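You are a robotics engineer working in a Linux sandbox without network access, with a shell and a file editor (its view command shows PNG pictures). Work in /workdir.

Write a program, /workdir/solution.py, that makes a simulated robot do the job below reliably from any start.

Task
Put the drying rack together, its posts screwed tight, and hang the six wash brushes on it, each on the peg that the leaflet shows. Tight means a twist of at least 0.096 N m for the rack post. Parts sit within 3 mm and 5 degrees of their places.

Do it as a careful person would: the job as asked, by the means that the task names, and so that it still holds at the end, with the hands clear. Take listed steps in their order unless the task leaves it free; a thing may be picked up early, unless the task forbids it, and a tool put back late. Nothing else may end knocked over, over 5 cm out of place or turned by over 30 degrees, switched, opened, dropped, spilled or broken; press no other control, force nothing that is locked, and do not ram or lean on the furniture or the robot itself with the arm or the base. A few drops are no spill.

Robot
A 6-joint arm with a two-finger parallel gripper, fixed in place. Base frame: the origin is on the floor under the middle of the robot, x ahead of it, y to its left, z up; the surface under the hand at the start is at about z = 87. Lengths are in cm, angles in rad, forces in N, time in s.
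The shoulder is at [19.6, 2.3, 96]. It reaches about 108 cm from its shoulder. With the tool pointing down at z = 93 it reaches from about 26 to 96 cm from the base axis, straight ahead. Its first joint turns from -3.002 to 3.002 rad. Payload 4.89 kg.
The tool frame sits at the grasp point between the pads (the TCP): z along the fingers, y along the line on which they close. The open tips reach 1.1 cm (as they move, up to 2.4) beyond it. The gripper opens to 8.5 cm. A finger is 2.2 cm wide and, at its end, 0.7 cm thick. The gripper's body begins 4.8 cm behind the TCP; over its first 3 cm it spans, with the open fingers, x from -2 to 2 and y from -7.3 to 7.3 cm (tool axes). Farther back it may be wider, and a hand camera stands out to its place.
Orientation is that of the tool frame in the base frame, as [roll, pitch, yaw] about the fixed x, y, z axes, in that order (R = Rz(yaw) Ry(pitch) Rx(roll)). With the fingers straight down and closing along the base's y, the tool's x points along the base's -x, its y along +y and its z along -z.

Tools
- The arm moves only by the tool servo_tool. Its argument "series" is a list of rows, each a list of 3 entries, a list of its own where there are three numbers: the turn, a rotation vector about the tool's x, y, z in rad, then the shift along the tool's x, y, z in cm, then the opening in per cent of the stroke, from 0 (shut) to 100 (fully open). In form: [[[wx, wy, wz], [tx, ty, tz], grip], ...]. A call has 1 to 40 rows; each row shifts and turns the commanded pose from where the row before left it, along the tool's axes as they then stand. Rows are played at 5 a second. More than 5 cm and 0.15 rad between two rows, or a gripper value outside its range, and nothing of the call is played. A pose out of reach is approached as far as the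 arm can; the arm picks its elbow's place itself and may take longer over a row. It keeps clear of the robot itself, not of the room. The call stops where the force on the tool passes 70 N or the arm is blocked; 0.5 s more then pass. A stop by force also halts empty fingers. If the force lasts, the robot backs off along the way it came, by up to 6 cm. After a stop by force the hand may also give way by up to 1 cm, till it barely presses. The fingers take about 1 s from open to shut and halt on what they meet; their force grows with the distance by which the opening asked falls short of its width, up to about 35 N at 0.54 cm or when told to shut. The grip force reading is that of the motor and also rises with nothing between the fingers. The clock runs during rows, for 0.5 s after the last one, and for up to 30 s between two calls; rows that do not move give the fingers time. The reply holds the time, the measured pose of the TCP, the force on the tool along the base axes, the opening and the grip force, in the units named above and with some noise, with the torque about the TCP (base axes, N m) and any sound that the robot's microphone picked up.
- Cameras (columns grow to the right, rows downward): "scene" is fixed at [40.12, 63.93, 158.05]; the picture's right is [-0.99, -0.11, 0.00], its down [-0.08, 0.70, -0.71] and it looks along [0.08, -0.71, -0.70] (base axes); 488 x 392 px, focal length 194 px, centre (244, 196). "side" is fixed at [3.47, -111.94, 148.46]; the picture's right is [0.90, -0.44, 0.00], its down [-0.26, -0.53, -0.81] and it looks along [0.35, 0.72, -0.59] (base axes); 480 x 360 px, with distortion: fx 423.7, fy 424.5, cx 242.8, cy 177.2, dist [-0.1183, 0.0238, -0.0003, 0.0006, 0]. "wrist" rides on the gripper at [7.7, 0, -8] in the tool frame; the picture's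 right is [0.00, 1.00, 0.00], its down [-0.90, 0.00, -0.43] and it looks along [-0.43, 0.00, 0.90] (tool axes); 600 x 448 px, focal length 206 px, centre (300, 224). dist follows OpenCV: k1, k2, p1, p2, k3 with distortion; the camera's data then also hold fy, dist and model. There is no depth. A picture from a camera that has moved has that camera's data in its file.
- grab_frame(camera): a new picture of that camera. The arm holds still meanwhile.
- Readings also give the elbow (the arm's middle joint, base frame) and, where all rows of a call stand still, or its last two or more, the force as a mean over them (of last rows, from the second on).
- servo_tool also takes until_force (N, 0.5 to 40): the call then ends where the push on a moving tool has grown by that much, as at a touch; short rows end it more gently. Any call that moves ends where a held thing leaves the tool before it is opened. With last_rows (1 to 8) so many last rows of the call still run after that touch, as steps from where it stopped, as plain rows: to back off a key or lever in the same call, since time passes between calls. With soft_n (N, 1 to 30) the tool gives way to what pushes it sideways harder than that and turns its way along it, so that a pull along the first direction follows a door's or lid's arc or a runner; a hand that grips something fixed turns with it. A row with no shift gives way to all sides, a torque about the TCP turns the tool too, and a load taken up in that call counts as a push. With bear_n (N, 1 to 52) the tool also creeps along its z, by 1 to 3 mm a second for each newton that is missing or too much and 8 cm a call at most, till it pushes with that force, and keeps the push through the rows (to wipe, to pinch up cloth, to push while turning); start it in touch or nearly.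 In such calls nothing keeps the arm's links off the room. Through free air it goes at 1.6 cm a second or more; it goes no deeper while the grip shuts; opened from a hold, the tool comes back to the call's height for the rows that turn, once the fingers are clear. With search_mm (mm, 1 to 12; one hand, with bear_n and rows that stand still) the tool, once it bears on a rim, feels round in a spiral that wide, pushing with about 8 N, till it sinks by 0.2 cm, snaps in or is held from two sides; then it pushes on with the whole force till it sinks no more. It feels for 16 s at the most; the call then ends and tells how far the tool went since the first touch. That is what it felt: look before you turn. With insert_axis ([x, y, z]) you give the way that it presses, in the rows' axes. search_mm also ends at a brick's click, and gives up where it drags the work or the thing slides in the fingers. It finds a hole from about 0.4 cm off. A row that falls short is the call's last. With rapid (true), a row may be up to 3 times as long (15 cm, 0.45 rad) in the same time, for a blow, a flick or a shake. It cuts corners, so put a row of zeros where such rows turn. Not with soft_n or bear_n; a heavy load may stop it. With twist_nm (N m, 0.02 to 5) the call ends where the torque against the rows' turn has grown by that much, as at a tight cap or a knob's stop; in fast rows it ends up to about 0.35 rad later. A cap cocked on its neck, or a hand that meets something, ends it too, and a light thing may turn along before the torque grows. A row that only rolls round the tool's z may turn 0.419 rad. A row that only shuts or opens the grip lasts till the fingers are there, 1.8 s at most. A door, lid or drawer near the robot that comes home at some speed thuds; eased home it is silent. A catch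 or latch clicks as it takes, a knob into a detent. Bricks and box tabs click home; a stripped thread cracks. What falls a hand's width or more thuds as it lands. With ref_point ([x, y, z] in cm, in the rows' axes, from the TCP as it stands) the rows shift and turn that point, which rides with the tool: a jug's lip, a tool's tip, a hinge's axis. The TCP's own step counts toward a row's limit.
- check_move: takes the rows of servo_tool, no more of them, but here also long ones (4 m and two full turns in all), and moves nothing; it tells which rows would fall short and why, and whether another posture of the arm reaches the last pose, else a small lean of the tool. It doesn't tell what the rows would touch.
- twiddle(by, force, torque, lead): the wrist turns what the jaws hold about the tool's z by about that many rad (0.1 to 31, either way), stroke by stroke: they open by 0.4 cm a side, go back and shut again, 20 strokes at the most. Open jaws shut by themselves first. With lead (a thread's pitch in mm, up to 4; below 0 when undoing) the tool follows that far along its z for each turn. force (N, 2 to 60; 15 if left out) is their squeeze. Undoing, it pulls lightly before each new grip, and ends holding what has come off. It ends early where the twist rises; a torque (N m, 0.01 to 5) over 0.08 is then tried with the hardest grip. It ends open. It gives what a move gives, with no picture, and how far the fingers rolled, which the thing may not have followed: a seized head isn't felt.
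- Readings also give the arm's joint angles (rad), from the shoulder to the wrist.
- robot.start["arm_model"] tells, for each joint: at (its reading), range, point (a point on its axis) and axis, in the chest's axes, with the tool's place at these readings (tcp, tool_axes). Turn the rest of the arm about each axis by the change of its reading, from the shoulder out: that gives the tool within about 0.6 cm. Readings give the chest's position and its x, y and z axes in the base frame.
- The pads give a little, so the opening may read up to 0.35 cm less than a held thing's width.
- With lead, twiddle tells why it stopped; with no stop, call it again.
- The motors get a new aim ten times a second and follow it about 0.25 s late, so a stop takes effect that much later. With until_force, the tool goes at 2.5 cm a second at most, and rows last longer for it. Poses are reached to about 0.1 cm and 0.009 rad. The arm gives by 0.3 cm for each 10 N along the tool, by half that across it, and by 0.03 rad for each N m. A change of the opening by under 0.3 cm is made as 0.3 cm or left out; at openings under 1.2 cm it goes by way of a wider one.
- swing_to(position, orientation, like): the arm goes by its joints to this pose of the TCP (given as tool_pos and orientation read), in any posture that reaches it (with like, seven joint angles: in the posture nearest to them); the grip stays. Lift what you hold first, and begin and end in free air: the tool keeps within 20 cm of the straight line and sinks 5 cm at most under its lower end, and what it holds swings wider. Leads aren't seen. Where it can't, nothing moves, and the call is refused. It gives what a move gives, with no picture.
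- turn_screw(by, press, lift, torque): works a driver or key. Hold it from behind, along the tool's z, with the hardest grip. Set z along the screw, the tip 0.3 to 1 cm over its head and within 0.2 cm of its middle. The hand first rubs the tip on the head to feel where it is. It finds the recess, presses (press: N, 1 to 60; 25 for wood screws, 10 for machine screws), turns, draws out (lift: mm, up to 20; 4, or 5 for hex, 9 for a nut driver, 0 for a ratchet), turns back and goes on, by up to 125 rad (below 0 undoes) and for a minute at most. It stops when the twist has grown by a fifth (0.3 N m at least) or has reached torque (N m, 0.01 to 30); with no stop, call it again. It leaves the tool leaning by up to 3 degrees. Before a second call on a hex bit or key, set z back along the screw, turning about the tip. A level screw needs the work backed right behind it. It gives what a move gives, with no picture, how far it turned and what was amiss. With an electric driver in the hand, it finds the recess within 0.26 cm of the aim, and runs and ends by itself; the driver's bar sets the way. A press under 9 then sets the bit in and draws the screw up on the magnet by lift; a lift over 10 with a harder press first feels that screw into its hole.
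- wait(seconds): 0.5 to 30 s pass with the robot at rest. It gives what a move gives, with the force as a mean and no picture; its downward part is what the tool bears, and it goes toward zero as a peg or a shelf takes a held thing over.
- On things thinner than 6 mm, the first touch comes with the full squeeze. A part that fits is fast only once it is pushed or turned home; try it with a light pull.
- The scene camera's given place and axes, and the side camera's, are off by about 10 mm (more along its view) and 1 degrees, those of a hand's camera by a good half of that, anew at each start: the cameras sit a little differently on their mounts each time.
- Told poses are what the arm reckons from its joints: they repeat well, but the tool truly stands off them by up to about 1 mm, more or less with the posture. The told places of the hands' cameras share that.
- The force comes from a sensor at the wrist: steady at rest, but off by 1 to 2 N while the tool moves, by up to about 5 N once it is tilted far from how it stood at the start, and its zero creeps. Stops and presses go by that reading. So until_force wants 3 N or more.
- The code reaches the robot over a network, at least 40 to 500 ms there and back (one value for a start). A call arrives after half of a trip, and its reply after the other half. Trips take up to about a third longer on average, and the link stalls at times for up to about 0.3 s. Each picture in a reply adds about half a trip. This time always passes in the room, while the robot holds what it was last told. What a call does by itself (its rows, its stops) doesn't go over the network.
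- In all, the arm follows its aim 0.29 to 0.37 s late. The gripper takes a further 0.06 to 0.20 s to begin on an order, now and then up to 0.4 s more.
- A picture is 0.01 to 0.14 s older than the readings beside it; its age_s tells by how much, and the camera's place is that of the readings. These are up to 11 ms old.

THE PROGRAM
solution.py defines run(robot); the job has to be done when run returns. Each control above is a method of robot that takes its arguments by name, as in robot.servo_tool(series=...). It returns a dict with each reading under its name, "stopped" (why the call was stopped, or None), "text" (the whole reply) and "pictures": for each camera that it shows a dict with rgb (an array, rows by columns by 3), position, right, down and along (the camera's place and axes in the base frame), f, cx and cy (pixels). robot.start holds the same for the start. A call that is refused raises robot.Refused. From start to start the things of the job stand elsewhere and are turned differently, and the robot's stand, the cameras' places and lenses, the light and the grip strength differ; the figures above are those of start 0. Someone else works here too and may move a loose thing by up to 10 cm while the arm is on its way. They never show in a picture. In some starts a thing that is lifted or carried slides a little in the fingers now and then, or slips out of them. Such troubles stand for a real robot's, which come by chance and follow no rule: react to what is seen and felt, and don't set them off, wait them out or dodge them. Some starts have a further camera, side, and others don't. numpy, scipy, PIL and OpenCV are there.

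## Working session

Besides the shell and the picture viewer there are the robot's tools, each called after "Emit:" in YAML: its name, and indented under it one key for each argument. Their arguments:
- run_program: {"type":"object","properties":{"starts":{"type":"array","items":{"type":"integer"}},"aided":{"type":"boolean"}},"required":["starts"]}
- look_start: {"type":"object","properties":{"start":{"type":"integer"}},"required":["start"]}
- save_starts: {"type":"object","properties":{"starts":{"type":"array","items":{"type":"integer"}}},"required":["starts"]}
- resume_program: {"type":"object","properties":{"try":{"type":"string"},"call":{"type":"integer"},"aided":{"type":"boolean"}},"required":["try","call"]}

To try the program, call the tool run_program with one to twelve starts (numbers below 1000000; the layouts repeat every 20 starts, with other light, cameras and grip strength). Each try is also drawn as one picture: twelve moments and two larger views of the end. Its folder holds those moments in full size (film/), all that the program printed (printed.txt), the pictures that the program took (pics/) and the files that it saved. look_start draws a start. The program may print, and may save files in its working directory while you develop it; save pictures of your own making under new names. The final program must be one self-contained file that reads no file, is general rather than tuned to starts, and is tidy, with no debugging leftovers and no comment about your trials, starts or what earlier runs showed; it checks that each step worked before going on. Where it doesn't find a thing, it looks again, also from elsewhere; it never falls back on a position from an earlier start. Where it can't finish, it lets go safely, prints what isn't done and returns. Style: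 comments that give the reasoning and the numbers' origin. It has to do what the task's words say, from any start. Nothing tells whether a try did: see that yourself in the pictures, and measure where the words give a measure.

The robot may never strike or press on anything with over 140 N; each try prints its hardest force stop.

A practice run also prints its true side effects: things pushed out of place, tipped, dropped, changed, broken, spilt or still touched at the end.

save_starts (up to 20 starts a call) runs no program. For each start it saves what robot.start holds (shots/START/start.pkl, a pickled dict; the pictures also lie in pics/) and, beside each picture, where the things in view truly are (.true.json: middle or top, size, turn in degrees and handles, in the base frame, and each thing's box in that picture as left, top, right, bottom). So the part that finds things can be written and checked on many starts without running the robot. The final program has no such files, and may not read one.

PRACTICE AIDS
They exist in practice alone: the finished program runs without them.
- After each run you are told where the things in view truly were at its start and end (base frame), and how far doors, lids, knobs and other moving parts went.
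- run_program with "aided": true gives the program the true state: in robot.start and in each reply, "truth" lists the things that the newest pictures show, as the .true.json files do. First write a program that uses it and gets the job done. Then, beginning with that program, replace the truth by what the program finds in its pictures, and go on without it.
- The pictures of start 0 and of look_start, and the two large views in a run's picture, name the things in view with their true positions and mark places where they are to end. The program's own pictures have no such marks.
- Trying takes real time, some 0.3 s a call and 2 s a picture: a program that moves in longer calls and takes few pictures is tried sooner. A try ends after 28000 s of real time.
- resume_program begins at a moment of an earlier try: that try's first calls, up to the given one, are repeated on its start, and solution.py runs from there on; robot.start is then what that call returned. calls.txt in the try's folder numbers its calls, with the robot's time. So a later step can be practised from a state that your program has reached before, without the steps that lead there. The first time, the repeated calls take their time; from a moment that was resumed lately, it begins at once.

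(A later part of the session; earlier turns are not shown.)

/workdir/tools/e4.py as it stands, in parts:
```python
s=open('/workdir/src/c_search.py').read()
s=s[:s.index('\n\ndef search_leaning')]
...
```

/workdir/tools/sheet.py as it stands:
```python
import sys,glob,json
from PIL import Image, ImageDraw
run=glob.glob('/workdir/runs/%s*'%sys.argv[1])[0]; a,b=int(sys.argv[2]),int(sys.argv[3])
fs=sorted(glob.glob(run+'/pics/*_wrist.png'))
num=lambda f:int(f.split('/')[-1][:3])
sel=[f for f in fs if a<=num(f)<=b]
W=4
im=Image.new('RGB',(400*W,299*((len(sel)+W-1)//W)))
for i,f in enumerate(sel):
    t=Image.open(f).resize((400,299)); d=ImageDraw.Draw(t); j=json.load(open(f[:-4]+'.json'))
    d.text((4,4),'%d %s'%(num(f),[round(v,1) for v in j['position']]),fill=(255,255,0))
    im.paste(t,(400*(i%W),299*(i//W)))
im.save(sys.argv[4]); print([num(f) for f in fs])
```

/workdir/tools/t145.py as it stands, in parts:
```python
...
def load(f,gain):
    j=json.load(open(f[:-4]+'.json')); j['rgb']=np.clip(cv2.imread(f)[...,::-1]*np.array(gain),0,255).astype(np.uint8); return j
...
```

```bash
cd /workdir; awk '/== rail/{p=1} /== red brush/{if(p)exit} p' runs/084_start491/printed.txt | grep -v "fit rail\|fit dish\|fit post\|brush\|fit holder" | cut -c1-170 | head -150
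```

```text
== rail #149 cpu 57
    #150 servo t519 2  [73.66, -18.66, 113.63] F [-0.5, -1.8, 3.5] w 3.96  
    #151 servo t522 13  [59.56, -26.31, 94.58] F [0.2, 0.6, 0.8] w 3.96  
    #152 view 46
    #153 servo t523 2  [59.55, -26.3, 93.71] F [0.0, 0.2, -0.2] w 3.96  
    #154 servo t526 10 {'until_force': 6.0} [59.54, -26.28, 89.71] F [-0.2, -0.4, 0.7] w 3.96  
    #155 servo t528 2  [59.53, -26.28, 89.72] F [-0.5, -0.4, 1.1] w 2.41  
    #156 servo t529 4  [59.55, -26.27, 91.7] F [-0.4, -0.4, -0.9] w 2.41  
    #157 view 47
    #158 servo t532 4  [67.37, -26.39, 92.18] F [0.0, 0.0, 0.3] w 0.0 stopped in row 4: the held thing left the tool; the commanded pose is  
rail: it slipped out of the fingers
    #159 servo t533 2  [67.36, -26.4, 92.18] F [-0.3, 0.1, 0.2] w 4.0  
    #160 servo t535 6  [67.28, -26.39, 97.21] F [0.1, 0.1, -0.3] w 4.0  
    #161 servo t539 13  [64.61, -27.32, 112.41] F [-0.1, -0.2, 0.3] w 4.0  
    #162 view 48
    #163 servo t542 15  [65.11, -25.41, 112.34] F [0.1, 0.4, 0.3] w 4.0  
    #164 view 49
      spot rail cpu 7.1 [[ 62.8 -26.2  87. ] s0.65 l0.85 n894] [[ 62.7 -25.9  87.2] s0.59 l0.85 n824] [[ 63.1 -22.4  87.2] s0.52 l0.79 n894]
    #165 servo t554 15  [61.29, -26.22, 101.84] F [0.3, -1.4, 1.7] w 4.0  
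    #166 view 50
    #167 servo t558 15  [61.19, -26.25, 101.84] F [-0.1, 0.7, -0.1] w 4.0  
    #168 view 51
    #169 servo t584 5  [62.5, -26.32, 94.67] F [-0.4, -0.7, 0.9] w 4.0  
    #170 view 52
    #171 servo t586 3  [62.52, -26.21, 93.68] F [-0.5, 0.1, 1.1] w 4.0  
    #172 servo t589 10 {'until_force': 6.0} [62.67, -26.16, 89.71] F [0.0, 0.2, 0.9] w 4.0  
    #173 servo t590 2  [62.67, -26.16, 89.72] F [-0.2, -0.3, 1.0] w 2.41  
    #174 servo t592 4  [62.67, -26.17, 91.74] F [0.0, 0.0, -0.3] w 2.41  
    #175 view 53
    #176 servo t594 3  [67.32, -26.48, 92.01] F [0.0, 0.8, -0.2] w 2.41  
    #177 servo t597 9  [76.7, -25.15, 111.09] F [-0.2, 0.0, -0.3] w 2.41  
    #178 view 54
      fit base v[54] s0.45 l0.61 n212 step [-0.05   0.064  0.    -0.    -0.    -0.002] mid [ 78.292 -24.791  88.599]
      fit base v[54] s0.48 l0.62 n212 step [-0.124  0.08   0.    -0.    -0.    -0.001] mid [ 78.298 -24.715  88.599]
      fit base v[54] s0.48 l0.62 n212 step [-0.12   0.093  0.    -0.     0.     0.001] mid [ 78.311 -24.718  88.599]
rail: the base is not where it was
    #179 servo t602 17  [77.05, -25.6, 112.4] F [-0.1, -0.5, -0.3] w 2.41  
    #180 view 55
    #181 servo t606 15  [72.68, -22.08, 111.77] F [0.4, 0.1, 0.3] w 2.41  
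    #182 view 56
      fit base v[55, 56] s0.66 l0.34 n614 step [-0.057 -0.039  0.058 -0.012 -0.001 -0.004] mid [ 78.207 -24.794  88.657]
      fit base v[55, 56] s0.70 l0.34 n592 step [-0.055 -0.032  0.032 -0.013 -0.001 -0.004] mid [ 78.216 -24.796  88.632]
      spot base cpu 2.8 [[100.3 -46.1  86.9] s0.29 l0.46 n634] [[100.3 -46.9  87.7] s0.30 l0.43 n593] [[68.4 -3.2 87.5] s0.31 l0.27 n546]
    #183 servo t611 5  [72.95, -23.06, 101.64] F [0.2, -0.1, 0.6] w 2.41  
    #184 view 57
    #185 servo t614 9  [70.61, -22.35, 100.28] F [0.6, -1.6, 1.8] w 2.41  
    #186 view 58
      fit base v[55, 56, 57, 58] s0.53 l0.28 n1747 step [-0.031  0.015 -0.139  0.009 -0.    -0.003] mid [ 78.202 -24.763  88.518]
      fit base v[57, 58] s0.56 l0.37 n833 step [-0.052  0.034 -0.03   0.002 -0.003 -0.005] mid [ 78.226 -24.704  88.488]
      fit base v[55, 56, 55, 56] s0.32 l0.31 n1846 step [-0.312 -0.183  0.846 -0.16  -0.051 -0.039] mid [100.014 -45.658  89.26 ]
      fit base v[55, 56] s0.33 l0.33 n751 step [-0.039 -0.036 -0.026 -0.01   0.007 -0.001] mid [ 99.985 -45.64   89.233]
      fit base v[55, 56, 55, 56] s0.26 l0.35 n1918 step [ 0.867  0.219  0.765  0.144 -0.085 -0.051] mid [100.359 -47.549  90.085]
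      fit base v[55, 56] s0.28 l0.37 n919 step [ 0.035 -0.08   0.081  0.004 -0.003  0.001] mid [100.264 -47.561  90.16 ]
    #187 servo t619 10  [68.67, -23.82, 118.27] F [0.6, 0.0, -1.0] w 2.41  
    #188 view 59
    #189 servo t622 10  [67.6, 0.2, 118.3] F [0.3, 0.0, -0.5] w 2.41  
    #190 view 60
    #191 servo t625 10  [70.42, -7.46, 118.3] F [0.0, 0.4, -0.6] w 2.41  
    #192 view 61
      fit base v[59, 60, 61] s0.60 l0.61 n1015 step [-0.032  0.1    0.044 -0.009  0.005  0.001] mid [ 78.345 -24.809  88.643]
      fit base v[59, 60, 61] s0.60 l0.61 n1015 step [-0.029  0.098  0.042 -0.01   0.004  0.   ] mid [ 78.344 -24.812  88.641]
    #193 servo t628 9  [73.05, -23.05, 101.61] F [0.6, -0.1, 0.4] w 2.41  
    #194 view 62
    #195 servo t631 9  [70.83, -22.27, 100.27] F [0.1, -1.5, 1.3] w 2.41  
    #196 view 63
      fit base v[59, 60, 61, 62, 63] s0.49 l0.49 n2212 step [-0.037 -0.014 -0.002  0.004 -0.01  -0.004] mid [ 78.317 -24.76   88.642]
      fit base v[62, 63] s0.60 l0.36 n903 step [-0.052 -0.104 -0.09   0.003 -0.    -0.006] mid [ 78.202 -24.724  88.552]
    #197 servo t636 18  [68.47, -22.84, 110.39] F [-0.4, -1.0, 1.8] w 2.41  
    #198 view 64
    #199 servo t640 15  [72.3, -22.67, 111.65] F [-0.6, -0.2, 0.2] w 2.41  
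    #200 view 65
      fit base v[64, 65] s0.55 l0.38 n1092 step [-0.073  0.044  0.02   0.004  0.    -0.001] mid [ 78.262 -24.773  88.619]
      fit base v[64, 65] s0.57 l0.38 n1092 step [-0.077 -0.037  0.126 -0.008  0.001 -0.001] mid [ 78.2   -24.777  88.726]
      spot base cpu 2.8 [[ 91.9 -46.1  86.6] s0.28 l0.39 n812] [[ 96.  -46.7  88.6] s0.27 l0.39 n700] [[ 97.6 -46.7  86.9] s0.26 l0.40 n684]
    #201 servo t646 7  [73.04, -23.06, 101.63] F [0.3, 0.0, 0.6] w 2.41  
    #202 view 66
    #203 servo t649 9  [70.74, -22.22, 100.28] F [0.6, -1.5, 2.1] w 2.41  
    #204 view 67
      fit base v[64, 65, 66, 67] s0.52 l0.34 n1914 step [ 0.    -0.044 -0.009 -0.021 -0.002 -0.001] mid [ 78.251 -24.771  88.609]
      fit base v[66, 67] s0.62 l0.37 n835 step [-0.04   0.001 -0.08   0.017 -0.003 -0.008] mid [ 78.217 -24.73   88.53 ]
    #205 servo t653 14  [68.8, -23.71, 118.32] F [0.3, 0.5, -1.1] w 2.41  
    #206 view 68
    #207 servo t656 10  [67.77, 0.42, 118.3] F [-0.3, 0.1, -1.4] w 2.41  
    #208 view 69
    #209 servo t659 10  [70.55, -7.46, 118.34] F [0.4, 0.6, -0.7] w 2.41  
    #210 view 70
      fit base v[68, 69, 70] s0.58 l0.64 n1301 step [-0.055  0.069  0.053 -0.01   0.005  0.001] mid [ 78.313 -24.791  88.652]
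      fit base v[68, 69, 70] s0.58 l0.64 n1301 step [-0.061  0.069  0.058 -0.009  0.005  0.001] mid [ 78.311 -24.785  88.657]
      spot base cpu 4.6 [[ 78.3 -24.8  87.1] s0.61 l0.65 n1220] [[ 78.3 -24.8  87. ] s0.57 l0.62 n1477] [[ 80.5 -24.4  87.1] s0.33 l0.49 n1710]
    #211 servo t668 11  [73.06, -22.97, 101.6] F [0.8, -0.5, 0.4] w 2.41  
    #212 view 71
    #213 servo t671 9  [70.73, -22.25, 100.31] F [0.1, -1.3, 1.9] w 2.41  
    #214 view 72
      fit base v[68, 69, 70, 71, 72] s0.47 l0.53 n2092 step [-0.049 -0.007  0.012  0.001  0.001 -0.001] mid [ 78.285 -24.735  88.669]
      fit base v[71, 72] s0.58 l0.36 n857 step [-0.011 -0.04  -0.168  0.006 -0.011 -0.014] mid [ 78.23  -24.713  88.501]
      fit base v[68, 69, 70, 71, 72] s0.47 l0.53 n2093 step [-0.057 -0.015  0.014  0.001  0.002 -0.001] mid [ 78.29  -24.74   88.667]
      fit base v[71, 72] s0.60 l0.36 n859 step [-0.006 -0.04  -0.167  0.011 -0.012 -0.01 ] mid [ 78.228 -24.721  88.5  ]
      fit base v[68, 69, 70, 71, 72] s0.45 l0.53 n2095 step [-0.054 -0.027  0.009 -0.001  0.002 -0.   ] mid [ 78.309 -24.751  88.644]
      fit base v[71, 72] s0.58 l0.36 n864 step [-0.036 -0.06  -0.153  0.005 -0.01  -0.012] mid [ 78.232 -24.708  88.492]
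rail: the base is nowhere to be seen
== let go #214 cpu 114
    #215 servo t680 26  [64.34, -26.12, 92.62] F [0.9, 0.2, -0.8] w 2.41  
    #216 servo t684 16 {'until_force': 4.0} [64.26, -26.07, 89.7] F [0.5, -0.5, 0.8] w 2.41 stopped in row 12: the force on the tool changed by as much as was ask 
    #217 servo t685 2  [64.37, -26.1, 89.71] F [0.5, 0.1, 0.2] w 4.04  
    #218 servo t687 7  [64.41, -26.12, 94.66] F [-0.2, -0.3, -0.2] w 4.04  
== inspect #218 cpu 116
    #219 servo t690 12  [71.3, -29.41, 114.72] F [-0.5, -1.8, 3.1] w 4.0  
    #220 view 73
    #221 servo t693 10  [70.3, -22.18, 114.73] F [0.0, -1.2, 1.9] w 4.0  
    #222 view 74
      fit base v[73, 74] s0.63 l0.79 n1539 step [-0.033 -0.008 -0.    -0.    -0.     0.   ] mid [ 78.223 -24.818  88.599]
      fit base v[73, 74] s0.63 l0.79 n1539 step [-0.028 -0.009 -0.    -0.    -0.     0.   ] mid [ 78.222 -24.823  88.599]
      fit base v[73, 74] s0.63 l0.79 n1539 step [-0.035 -0.009 -0.    -0.    -0.     0.   ] mid [ 78.222 -24.817  88.599]
== turn the base #222 cpu 117
== left dish #222 cpu 117
== right dish #222 cpu 117
== draw the base near #222 cpu 117
== right post #222 cpu 117
== left post #222 cpu 117
== rail #222 cpu 117
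    #223 servo t697 9  [64.68, -26.62, 112.37] F [0.4, -0.6, 0.7] w 4.04  
    #224 view 75
    #225 servo t701 15  [65.17, -24.76, 112.32] F [-0.1, 0.1, 0.1] w 4.0  
    #226 view 76
    #227 servo t705 15  [65.94, -26.08, 101.83] F [0.2, -1.0, 2.0] w 4.0  
    #228 view 77
    #229 servo t709 15  [65.89, -26.05, 101.78] F [-0.4, 0.7, -0.1] w 4.04  
    #230 view 78
    #231 servo t721 6  [64.51, -28.01, 94.66] F [-0.2, -0.7, 1.2] w 4.0  
    #232 view 79
    #233 servo t723 2  [64.42, -27.67, 93.8] F [0.0, -0.6, 1.4] w 4.0  
    #234 servo t725 10 {'until_force': 6.0} [64.35, -26.78, 89.98] F [-0.2, -0.4, 1.0] w 4.0  
    #235 servo t727 2  [64.35, -26.78, 89.99] F [-0.4, -0.3, 0.8] w 2.41  
    #236 servo t729 4  [64.35, -26.76, 91.95] F [0.4, -0.1, -0.4] w 2.41  
    #237 view 80
    #238 servo t737 32  [67.2, -25.65, 92.31] F [0.3, 0.6, -1.0] w 2.41  
    #239 servo t740 9  [76.53, -24.3, 111.45] F [0.7, 1.2, -1.5] w 2.41  
    #240 view 81
      fit base v[81] s0.57 l0.60 n178 step [-0.041  0.038  0.    -0.     0.     0.001] mid [ 78.255 -24.772  88.599]
      fit base v[81] s0.57 l0.61 n178 step [-0.043  0.04   0.    -0.     0.     0.001] mid [ 78.256 -24.77   88.599]
      fit base v[81] s0.58 l0.60 n178 step [-0.047  0.039  0.    -0.     0.     0.   ] mid [ 78.255 -24.766  88.599]
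    #241 servo t742 3  [80.45, -23.62, 111.42] F [-0.2, 1.1, -0.6] w 2.41  
    #242 view 82
      fit base v[82] s0.97 l0.75 n60 step [-0.033  0.029  0.     0.     0.    -0.002] mid [ 78.279 -24.735  88.599]
      fit base v[82] s0.97 l0.75 n60 step [-0.036  0.03   0.    -0.     0.    -0.002] mid [ 78.28  -24.732  88.599]
      fit base v[82] s0.97 l0.75 n60 step [-0.036  0.03   0.    -0.     0.    -0.002] mid [ 78.28  -24.732  88.599]
    #243 servo t744 2  [80.53, -23.65, 111.47] F [0.0, 1.0, -0.7] w 2.41  
      offset [-0.037 -0.004  2.828]
      offset [-0.037 -0.004  2.828]
      offset [-0.037 -0.004  2.828]
```

```bash
cd /workdir; python3 tools/sheet.py 083_start491 214 312 my/x.png >/dev/null; python3 -c "
from PIL import Image; im=Image.open('/workdir/my/x.png'); print(im.size); im.resize((1200,im.size[1]*3//4)).save('/workdir/my/x.png')"
```

```text
(1600, 2691)
```

View /workdir/my/x.png

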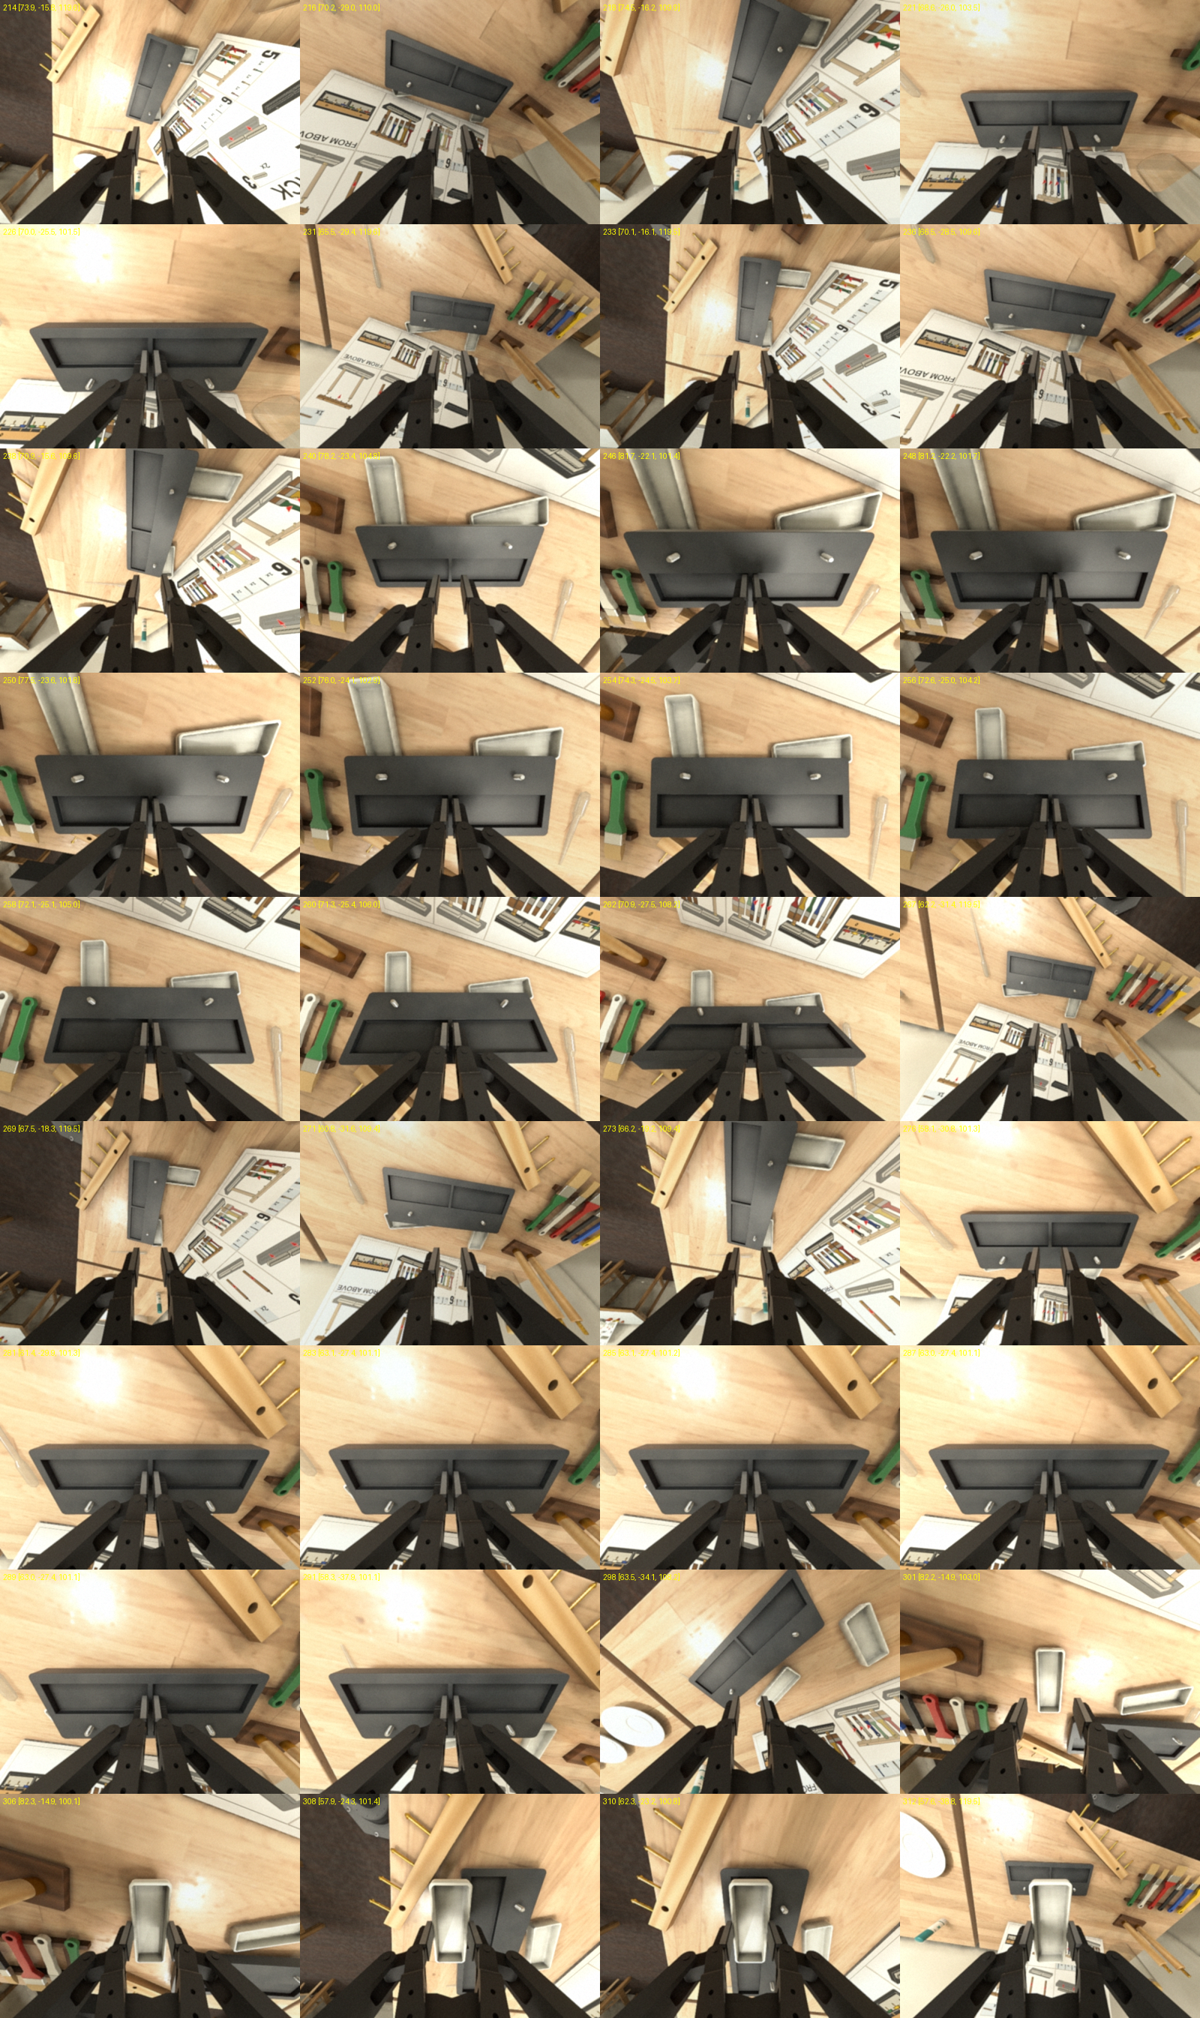

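```bash
cd /workdir; python3 tools/sheet.py 083_start491 359 463 my/x.png >/dev/null; python3 -c "
from PIL import Image; im=Image.open('/workdir/my/x.png'); print(im.size); im.resize((1200,im.size[1]*3//4)).save('/workdir/my/x.png')"
```

```text
(1600, 2392)
```

View /workdir/my/x.png

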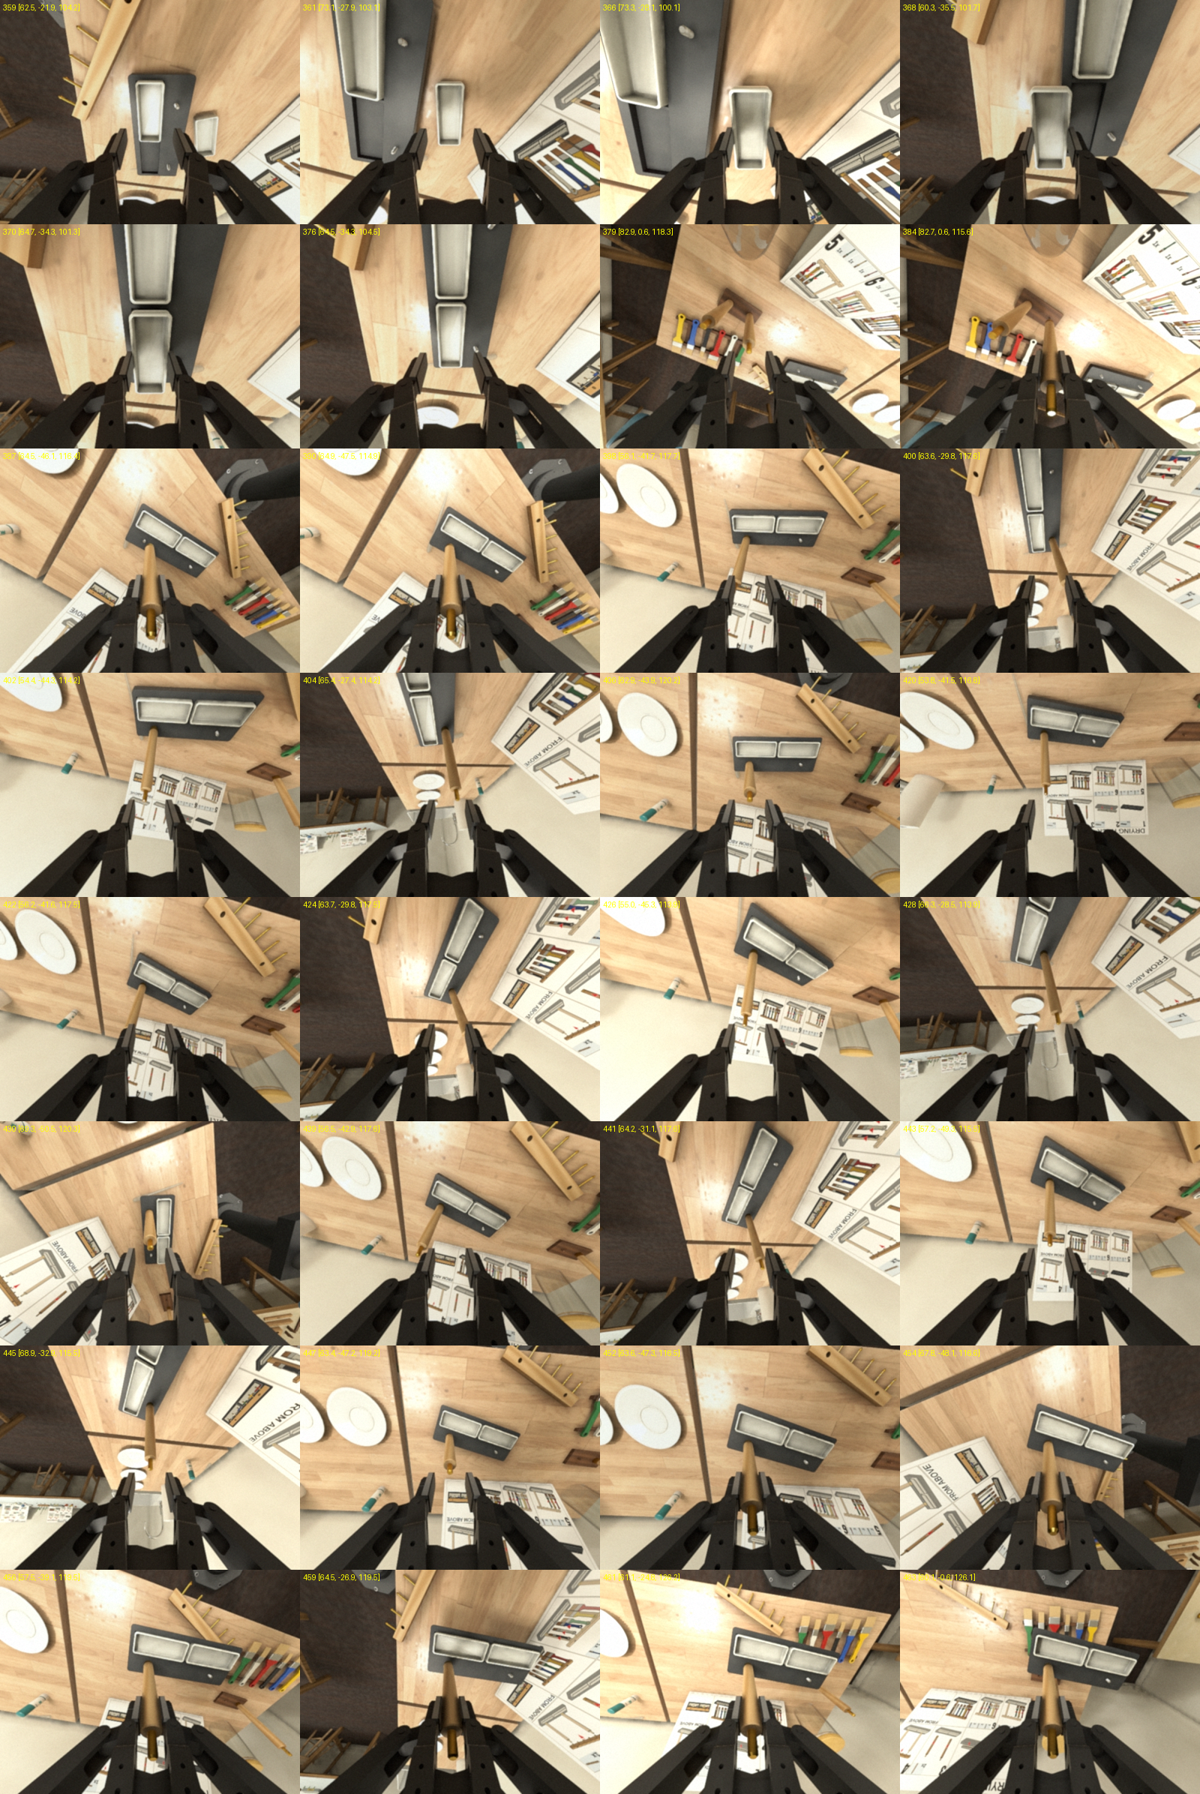

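```bash
cd /workdir; ls shots | head -30 | tr '\n' ' '; ls shots | wc -l; ls shots/0 shots/0/pics; python3 - <<'P'
import json,glob,numpy as np
rows={}
for d in glob.glob('/workdir/shots/*'):
    try: s=int(d.split('/')[-1])
    except: continue
    for f in glob.glob(d+'/pics/*.true.json'):
        j=json.load(open(f))
        L=j if isinstance(j,list) else j.get('things',j)
        for t in L: rows.setdefault(s%20,{}).setdefault(s,{})[(t['name'],tuple(np.round(t.get('middle',t.get('top',[0,0,0])),1)))]=t
k=sorted(rows[0])[0]
for key,t in rows[0][k].items(): print(key,{a:b for a,b in t.items() if a not in('name','middle')})
P
```

```text
0 1 10 105 11 12 125 13 14 15 16 17 18 19 2 200 201 202 203 204 205 206 207 208 209 210 211 212 213 214 66
shots/0:
pics
start.pkl

shots/0/pics:
000_scene.json
000_scene.png
000_scene.true.json
000_side.json
000_side.png
000_side.true.json
000_wrist.json
000_wrist.png
000_wrist.true.json
('drying rack base', (np.int64(0), np.int64(0), np.int64(0))) {'centre': [46.4, -61.9, 88.6], 'size': [24.4, 9.8, 3.2], 'yaw': -89.0, 'tilt': 0, 'foot_top_z': [87.0, 90.2], 'box': [246, 133, 262, 153]}
('drip dish', (np.int64(0), np.int64(0), np.int64(0))) {'centre': [36.4, -69.5, 87.8], 'size': [11.0, 4.0, 1.7], 'yaw': -88.0, 'tilt': 0, 'foot_top_z': [87.0, 88.7], 'box': [266, 134, 272, 143]}
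('peg rail', (np.int64(0), np.int64(0), np.int64(0))) {'centre': [27.7, -60.9, 87.8], 'size': [23.0, 5.5, 1.6], 'yaw': -86.0, 'tilt': 0, 'foot_top_z': [87.0, 88.6], 'box': [276, 136, 286, 155]}
('red wash brush', (np.int64(0), np.int64(0), np.int64(0))) {'centre': [30.3, -35.8, 88.5], 'size': [3.4, 0.7, 15.1], 'yaw': -87.0, 'tilt': 90, 'foot_top_z': [88.2, 88.9], 'box': [266, 163, 291, 167]}
('yellow wash brush', (np.int64(0), np.int64(0), np.int64(0))) {'centre': [29.9, -23.5, 88.5], 'size': [3.0, 0.7, 14.7], 'yaw': -87.0, 'tilt': 90, 'foot_top_z': [88.2, 88.9], 'box': [266, 175, 292, 180]}
('green wash brush', (np.int64(0), np.int64(0), np.int64(0))) {'centre': [31.1, -44.0, 88.5], 'size': [2.6, 0.7, 14.3], 'yaw': -87.0, 'tilt': 90, 'foot_top_z': [88.2, 88.9], 'box': [265, 155, 288, 159]}
('blue wash brush', (np.int64(0), np.int64(0), np.int64(0))) {'centre': [30.5, -27.6, 88.5], 'size': [2.2, 0.7, 13.9], 'yaw': -87.0, 'tilt': 90, 'foot_top_z': [88.2, 88.9], 'box': [266, 171, 290, 174]}
('white wash brush', (np.int64(0), np.int64(0), np.int64(0))) {'centre': [31.3, -39.8, 88.5], 'size': [1.8, 0.7, 13.5], 'yaw': -87.0, 'tilt': 90, 'foot_top_z': [88.2, 88.9], 'box': [266, 159, 287, 162]}
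('black wash brush', (np.int64(0), np.int64(0), np.int64(0))) {'centre': [31.1, -31.6, 88.5], 'size': [1.8, 0.7, 13.1], 'yaw': -87.0, 'tilt': 90, 'foot_top_z': [88.2, 88.9], 'box': [266, 167, 288, 170]}
('rack post', (np.int64(0), np.int64(0), np.int64(0))) {'centre': [48.2, -36.2, 97.6], 'size': [2.0, 2.0, 18.8], 'yaw': -86.0, 'tilt': 0, 'foot_top_z': [88.2, 107.0]}
('brush rest', (np.int64(0), np.int64(0), np.int64(0))) {'centre': [31.4, -33.7, 87.6], 'size': [24.4, 9.5, 1.2], 'yaw': -87.0, 'tilt': 0, 'foot_top_z': [87.0, 88.2], 'box': [268, 158, 286, 182]}
('post holder', (np.int64(0), np.int64(0), np.int64(0))) {'centre': [48.0, -33.0, 88.1], 'size': [12.0, 5.6, 2.3], 'yaw': -86.0, 'tilt': 0, 'foot_top_z': [87.0, 89.3], 'box': [244, 160, 253, 173]}
('lid', (np.int64(0), np.int64(0), np.int64(0))) {'centre': [62.0, -29.0, 103.7], 'size': [10.0, 10.0, 2.5], 'yaw': -180.0, 'tilt': 0, 'foot_top_z': [102.4, 105.0], 'box': [214, 138, 232, 151]}
```

```bash
cd /workdir; cat src/c_vision.py | sed -n 1,260p
```

```text
# ---------------------------------------------------------------------------------------------
# Seeing: the parts' edges are fitted to pictures of the wrist camera.
# ---------------------------------------------------------------------------------------------
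def tone(rgb):
    """Brightness, redness and blueness as logarithms, so that light and cast only add to them."""
    logs = np.log(np.maximum(rgb, 0) + 8.0)
    return np.stack([logs.mean(-1), logs[..., 0] - logs[..., 1], logs[..., 2] - logs[..., 1]], -1)


def sharpened(rgb):
    """The picture with the lens's blur taken out, so that its edges score alike in any camera.

    Smoothed by s pixels, an edge that is blurred by b slopes as 1 / hypot(b, s). So two
    smoothings of the strongest edges tell b, and a Wiener filter undoes it.
    """
    fine, coarse = (gaussian_gradient_magnitude(rgb.mean(2), s) for s in (0.8, 2.0))
    ridge = (coarse == maximum_filter(coarse, (1, 5))) | (coarse == maximum_filter(coarse, (5, 1)))
    strong = ridge & (coarse >= np.percentile(coarse[ridge], 90))
    ratio = max(np.median(fine[strong] / (coarse[strong] + 1e-6)) ** 2, 1.1)
    blur_squared = np.clip((2.0 ** 2 - ratio * 0.8 ** 2) / (ratio - 1), 0, 1.2)
    waves = (2 * np.pi * np.fft.fftfreq(15)) ** 2
    passed = np.exp(-0.5 * blur_squared * (waves[:, None] + waves))
    kernel = np.fft.fftshift(np.fft.ifft2(1.015 * passed / (passed ** 2 + 0.015)).real)
    return np.clip(cv2.filter2D(rgb, -1, kernel, borderType=cv2.BORDER_REPLICATE), 0, 255)


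class View:
    """One picture of the wrist camera, with where the hand was and how wide it stood."""

    def __init__(self, picture, hand, width, lens):
        rgb = np.asarray(picture["rgb"])
        self.f = float(picture["f"])
        self.centre = np.array([picture["cx"], picture["cy"]], float) - 0.5  # pixel middles
        if picture.get("dist") is not None:
            fy = picture.get("fy", self.f)
            given = np.array([[self.f, 0, self.centre[0]], [0, fy, self.centre[1]], [0, 0, 1]])
            square = np.array([[self.f, 0, self.centre[0]], [0, self.f, self.centre[1]], [0, 0, 1]])
            rgb = cv2.undistort(rgb, given, np.asarray(picture["dist"], float), None, square)
        self.rgb = sharpened(rgb.astype(np.float32))
        self.hand, self.width = hand, width
        self.lens, self.screens, self._masks = lens, [], {}
        tones = tone(self.rgb[::4, ::4]).reshape(-1, 3)
        # A first guess at the table's tone: light wood is about 1.2 times as red, and 0.7 times as blue, as green.
        wooden = (tones[:, 0] > np.log(70)) & (np.abs(tones[:, 1:] - (0.25, -0.38)) < (0.17, 0.2)).all(1)
        self.wood = np.median(tones[wooden] if wooden.mean() > 0.02 else tones, axis=0)

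    @property
    def camera(self):
        return self.hand @ self.lens.mount

    def pixels(self, points):
        q = apply(inv(self.camera), points)
        return self.f * q[..., :2] / np.maximum(q[..., 2:], 0.3) + self.centre

    def sample(self, uv, image=None):
        uv = np.clip(uv, -1e4, 1e4).astype(np.float32)
        return cv2.remap(self.rgb if image is None else image, uv[..., 0], uv[..., 1],
                         cv2.INTER_LINEAR, borderMode=cv2.BORDER_CONSTANT)

    def free(self):
        """Where the picture shows the room and not the gripper or its own border."""
        key = (self.lens.mount.tobytes(), self.lens.doubt_px)
        if key not in self._masks:
            mask = np.zeros(self.rgb.shape[:2], np.uint8)
            for corners in gripper_blocks(self.width):
                uv = np.clip(self.pixels(apply(self.hand, corners)), -4000, 4000)
                cv2.fillConvexPoly(mask, cv2.convexHull(np.round(uv).astype(np.int32)), 1)
            grow = 2 * self.lens.doubt_px + 1
            mask = cv2.dilate(mask, np.ones((grow, grow), np.uint8))
            mask[:3] = mask[-3:] = mask[:, :3] = mask[:, -3:] = 1
            self._masks.clear()
            self._masks[key] = 1 - mask
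        return self._masks[key]

    def behind(self, blocks):
        """The same view, in which these boxes hide what lies behind them."""
        view = copy.copy(self)
        view.screens = blocks
        return view

    def balanced(self, bare, blocks, brightest=255):
        """The same view with the table's tone taken at those of these places that no box hides, if
        they make up 100 square cm. Unlike the first guess, that holds under any colour cast."""
        view, rgb = copy.copy(self), self.colours(bare)[self.behind(blocks).shows(bare)]
        if len(rgb) > 100:
            peak = rgb.max(1)
            view.wood = np.median(tone(rgb[peak <= max(brightest, np.percentile(peak, 15))]), axis=0)
        return view

    def shows(self, points):
        shown = (apply(inv(self.camera), points)[..., 2] > 1.0) & (self.colours(points, self.free()) > 0)
        if self.screens:
            into = inv(np.array([middle for middle, _ in self.screens]))
            # A point right beside a box's outline would be drawn onto that outline.
            half = np.array([half for _, half in self.screens])[:, None] + 0.12
            eye = (into @ self.camera[:, 3])[:, None, :3]
            ray = (points - self.camera[:3, 3]) @ into[:, :3, :3].transpose(0, 2, 1) + 1e-9
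            cuts = np.array([(-half - eye) / ray, (half - eye) / ray])
            enter, leave = cuts.min(0).max(-1), cuts.max(0).min(-1)
            shown &= ~((enter < leave) & (enter < 1) & (leave > 0)).any(0)
        return shown

    def colours(self, points, image=None):
        uv = self.pixels(points)
        return self.sample(uv, image) if uv.ndim == 3 else self.sample(uv[None], image)[0]


class Lens:
    """The wrist camera's place on the hand: as told at first, then as calibrated."""

    def __init__(self, mount):
        self.told = self.mount = mount
        self.doubt_px = 22  # 1 cm at the fingers' distance, until the camera is calibrated


def told_camera(picture):
    axes = np.array([picture["right"], picture["down"], picture["along"]], float).T
    return pose(picture["position"], Rotation.from_matrix(axes).as_matrix())


def box(xs, ys, zs):
    return np.array(list(itertools.product(xs, ys, zs)), float)


def tip_reach(width):
    """How far the finger tips stand beyond the TCP: they swing on 5.7 cm links."""
    return -3.25 + np.sqrt(5.65 ** 2 - min(max(width / 2 - 0.6, -0.6), 3.7) ** 2)


def gripper_blocks(width):
    """Convex blocks, in the tool's axes, that cover what the camera sees of the gripper."""
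    half, tip = width / 2, tip_reach(width)
    blocks = [np.vstack([box((-1.9, 1.9), (-1.7, 1.7), (-5.2,)), box((-2.0, 2.6), (-3.2, 3.2), (-6.3,)),
                         box((-2.0, 3.7), (-3.7, 3.7), (-9.0,))])]
    for side in (1, -1):
        flip = np.array([1, side, 1])
        pad = box((-1.1, 1.1), (half, half + 0.75), (tip - 3.8, tip))
        back = np.vstack([box((-0.8, 0.8), (half + 0.5, half + 1.25), (tip - 0.8,)),
                          box((-1.3, 1.3), (half + 0.3, half + 2.2), (tip - 3.8,))])
        knuckle = box((-1.5, 1.5), (half + 0.1, half + 3.0), (tip - 5.2, tip - 3.7))
        links = np.vstack([box((-1.9, 1.9), (half + 0.1, half + 3.0), (tip - 4.9,)),
                           box((-1.9, 1.9), (0.6, 7.0), (-8.5,))])
        blocks += [block * flip for block in (pad, back, knuckle, links)]
    return blocks


class Edges:
    """Points along a part's edges, in its own axes.

    Each has its place, the edge's direction, and the outward normals of the two faces that meet
    there. The second normal is as long as its face is wide. A point with a radius lies on the
    axis of a round piece and stands for that piece's outline, whichever way it is seen.
    """

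    def __init__(self, *tables):
        self.table = np.vstack(tables)
        self.place, self.way, self.top, self.side = (self.table[:, i:i + 3] for i in (0, 3, 6, 9))
        self.radius = self.table[:, 12]

    def where(self, keep):
        return Edges(self.table[keep])


def outline(corners, z, up=1, side=0.0, closed=True, pitch=0.2):
    """Edge points of a counter-clockwise outline on a face at height z that looks up or down."""
    corners = np.asarray(corners, float)
    if closed:
        corners = np.vstack([corners, corners[:1]])
    run = np.r_[0, np.cumsum(norm(np.diff(corners, axis=0), axis=1))]
    count = max(int(round(run[-1] / pitch)), 1)
    at = (np.arange(count) + 0.5) * run[-1] / count
    piece = np.searchsorted(run, at) - 1
    way = unit(corners[piece + 1] - corners[piece])
    table = np.zeros((count, 13))
    table[:, :2] = corners[piece] + way * (at - run[piece])[:, None]
    table[:, 2], table[:, 3:5], table[:, 8] = z, way, up
    table[:, 9], table[:, 10] = way[:, 1] * side, -way[:, 0] * side
    return table


def prism(corners, low, high, **options):
    return np.vstack([outline(corners, high, 1, high - low, **options),
                      outline(corners, low, -1, high - low, **options)])


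def rod(start, end, radius, end_radius=None, pitch=0.2):
    start, end = np.asarray(start, float), np.asarray(end, float)
    count = max(int(round(norm(end - start) / pitch)), 1)
    at = (np.arange(count) + 0.5) / count
    table = np.zeros((count, 13))
    table[:, :3] = start + at[:, None] * (end - start)
    table[:, 3:6] = unit(end - start)
    table[:, 12] = radius + at * ((radius if end_radius is None else end_radius) - radius)
    other = table.copy()
    other[:, 12] *= -1
    return np.vstack([table, other])


def moved(T, table):
    out = table.copy()
    out[:, :3] = apply(T, table[:, :3])
    for i in (3, 6, 9):
        out[:, i:i + 3] = table[:, i:i + 3] @ T[:3, :3].T
    return out


def arc(x, y, radius, start=0.0, end=2 * np.pi, count=24):
    angles = np.linspace(start, end, count + 1)
    return np.c_[x + radius * np.cos(angles), y + radius * np.sin(angles)]


def circle(x, y, radius):
    return arc(x, y, radius)[:-1]


def oblong(length, width, radius=0.0, x=0.0, y=0.0):
    return np.vstack([arc(x + i * (length / 2 - radius), y + j * (width / 2 - radius), radius,
                          k * np.pi / 2, (k + 1) * np.pi / 2, 6 if radius else 0)
                      for k, (i, j) in enumerate(((1, 1), (-1, 1), (-1, -1), (1, -1)))])


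PROFILE_STEP = 0.5  # pixels between samples across an edge


class Trace:
    """A part's visible edges as one view would show them, and the contrast found across them."""

    def __init__(self, edges, T, view, reach):
        eye = apply(inv(T), view.camera[:3, 3])
        sight = eye - edges.place
        distance = norm(sight, axis=1)
        across = np.cross(edges.way, unit(sight))
        slant = norm(across, axis=1)
        ratio = np.clip(edges.radius / np.maximum(distance * slant, 1e-6), -1, 1)
        toward = np.cross(unit(across), edges.way)
        points = edges.place + edges.radius[:, None] * (
            unit(across) * np.sqrt(1 - ratio ** 2)[:, None] + toward * ratio[:, None])
        top_seen = (sight * edges.top).sum(1) > 0.1 * distance
        side_px = view.f * (sight * edges.side).sum(1) / distance ** 2
        # Two edges under 2 px apart blur into one, which lies on neither of them.
        crease = np.where(top_seen, (side_px < 0.4) | (side_px > 2.0), side_px > 2.0)
        seen = np.where(edges.radius != 0, slant > 0.25, crease & (slant > 0.1))
        self.seen = seen & view.shows(apply(T, points))
        self.count = int(self.seen.sum())
        if not self.count:
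            return
        points, way = points[self.seen], edges.way[self.seen]
        self.uv = view.pixels(apply(T, points))
        along = unit(view.pixels(apply(T, points + 0.01 * way)) - self.uv)
        self.normal = np.c_[along[:, 1], -along[:, 0]]

        # Pixels across the edge for each step of the part.
        to_camera = inv(view.camera) @ T
        q = apply(to_camera, points)
        slope = view.f / q[:, 2:] * np.c_[self.normal, -(self.normal * q[:, :2]).sum(1) / q[:, 2]]
        slope = slope @ to_camera[:3, :3]
        self.by_part = np.c_[slope, np.cross(points, slope)]
```

```bash
cd /workdir; python3 - <<'P'
import json,glob,numpy as np
rows={}
for d in glob.glob('/workdir/shots/*'):
    try: s=int(d.split('/')[-1])
    except: continue
    for f in glob.glob(d+'/pics/*.true.json'):
        j=json.load(open(f))
        L=j if isinstance(j,list) else j.get('things',j)
        for t in L:
            if 'centre' in t: rows.setdefault(s%20,{})[(t['name'],tuple(np.round(t['centre'],0)))]=t
own=('brush','post','dish','base')
for k in sorted(rows):
    R=rows[k]; b=[t for (n,_),t in R.items() if n=='drying rack base']
    if not b: print(k,'no base'); continue
    b=b[0]; yaw=np.radians(b['yaw']); turned=np.sin(yaw)>0
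    if turned: yaw+=np.pi
    ex=np.array([np.cos(yaw),np.sin(yaw)]); ey=np.array([-ex[1],ex[0]])
    out=[]
    for (n,_),t in R.items():
        d=np.array(t['centre'][:2])-b['centre'][:2]; x,y=d@ex,d@ey
        if n=='peg rail' or (not any(o in n for o in own) and abs(x)<45 and -35<y<30 and 86<t['centre'][2]<110):
            out.append('%s(%.0f,%.0f %s y%.0f)'%(n[-9:],x,y,'x'.join('%.0f'%v for v in t['size'][:2]),(t['yaw']-np.degrees(yaw)+90)%180-90))
    print(k,'T' if turned else ' ',b['centre'][:2],'%.0f'%np.degrees(yaw),' '.join(sorted(set(out))))
P
```

```text
0   [46.4, -61.9] -89 k leaflet(-4,18 42x19 y-1) lid(-33,16 10x10 y89) orage jar(-33,16 10x10 y89) peg rail(-1,-19 23x6 y3)
1   [43.5, -54.7] -89 lid(-30,14 10x10 y89) orage jar(-30,14 10x10 y89) peg rail(1,-23 23x6 y-5)
2   [54.7, -66.8] -96 lid(-34,9 10x10 y-84) orage jar(-34,9 10x10 y-84) peg rail(2,-22 23x6 y7)
3   [47.2, -70.2] -99 lid(-38,9 10x10 y-81) orage jar(-38,9 10x10 y-81) peg rail(6,-19 23x6 y10)
4   [47.4, -58.2] -85 lid(-33,18 10x10 y85) orage jar(-33,18 10x10 y85) peg rail(2,-21 23x6 y-12)
5 T [43.4, -64.3] 260 lid(-37,7 10x10 y-80) orage jar(-37,7 10x10 y-80) peg rail(0,-21 23x6 y20)
6   [55.6, -58.3] -92 lid(-35,10 10x10 y-88) orage jar(-35,10 10x10 y-88) peg rail(-1,-25 23x6 y7)
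7   [49.3, -67.3] -91 lid(-34,12 10x10 y-89) orage jar(-34,12 10x10 y-89) peg rail(-2,-21 23x6 y3)
8   [49.8, -53.8] -91 lid(-30,12 10x10 y-89) orage jar(-30,12 10x10 y-89) peg rail(1,-23 23x6 y6)
9   [35.3, -63.2] -134 dropper(18,-10 16x1 y-71) k leaflet(-2,17 42x19 y0) lid(-35,13 10x10 y89) orage jar(-35,13 10x10 y89) peg rail(-3,-22 23x6 y9) saucer(42,-12 15x15 y89)
10   [78.5, -29.7] -92 peg rail(1,-21 23x6 y7)
11 T [78.8, -24.4] 277 dropper(22,-12 16x1 y-77) lid(-29,17 10x10 y83) peg rail(-1,-21 23x6 y-17)
12   [38.0, -68.4] -137 lid(-33,11 10x10 y-88) orage jar(-33,11 10x10 y-88) peg rail(-3,-24 23x6 y13)
13   [47.7, -51.3] -91 lid(-28,14 10x10 y-89) orage jar(-28,14 10x10 y-89) peg rail(5,-21 23x6 y-8)
14   [47.6, -65.2] -85 lid(-35,18 10x10 y85) orage jar(-35,18 10x10 y85) peg rail(-4,-19 23x6 y-6)
15   [43.4, -63.8] -77 k leaflet(2,19 42x19 y-13) lid(-31,21 10x10 y77) orage jar(-31,21 10x10 y77) peg rail(-8,-20 23x6 y-15)
16 T [58.7, -69.8] 278 lid(-34,18 10x10 y82) orage jar(-34,18 10x10 y82) peg rail(-4,-21 23x6 y1)
17   [27.0, -67.8] -144 dropper(20,-4 16x1 y-61) k leaflet(-7,18 42x19 y10) lid(-37,9 10x10 y-81) lue stick(40,24 2x2 y-81) orage jar(-37,9 10x10 y-81) peg rail(-1,-21 23x6 y4) saucer(44,-2 15x15 y-81)
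18   [48.4, -58.5] -87 lid(-34,15 10x10 y87) orage jar(-34,15 10x10 y87) peg rail(-5,-21 23x6 y11)
19 T [50.1, -58.6] 271 lid(-29,12 10x10 y89) orage jar(-29,12 10x10 y89) peg rail(5,-24 23x6 y-3)
```

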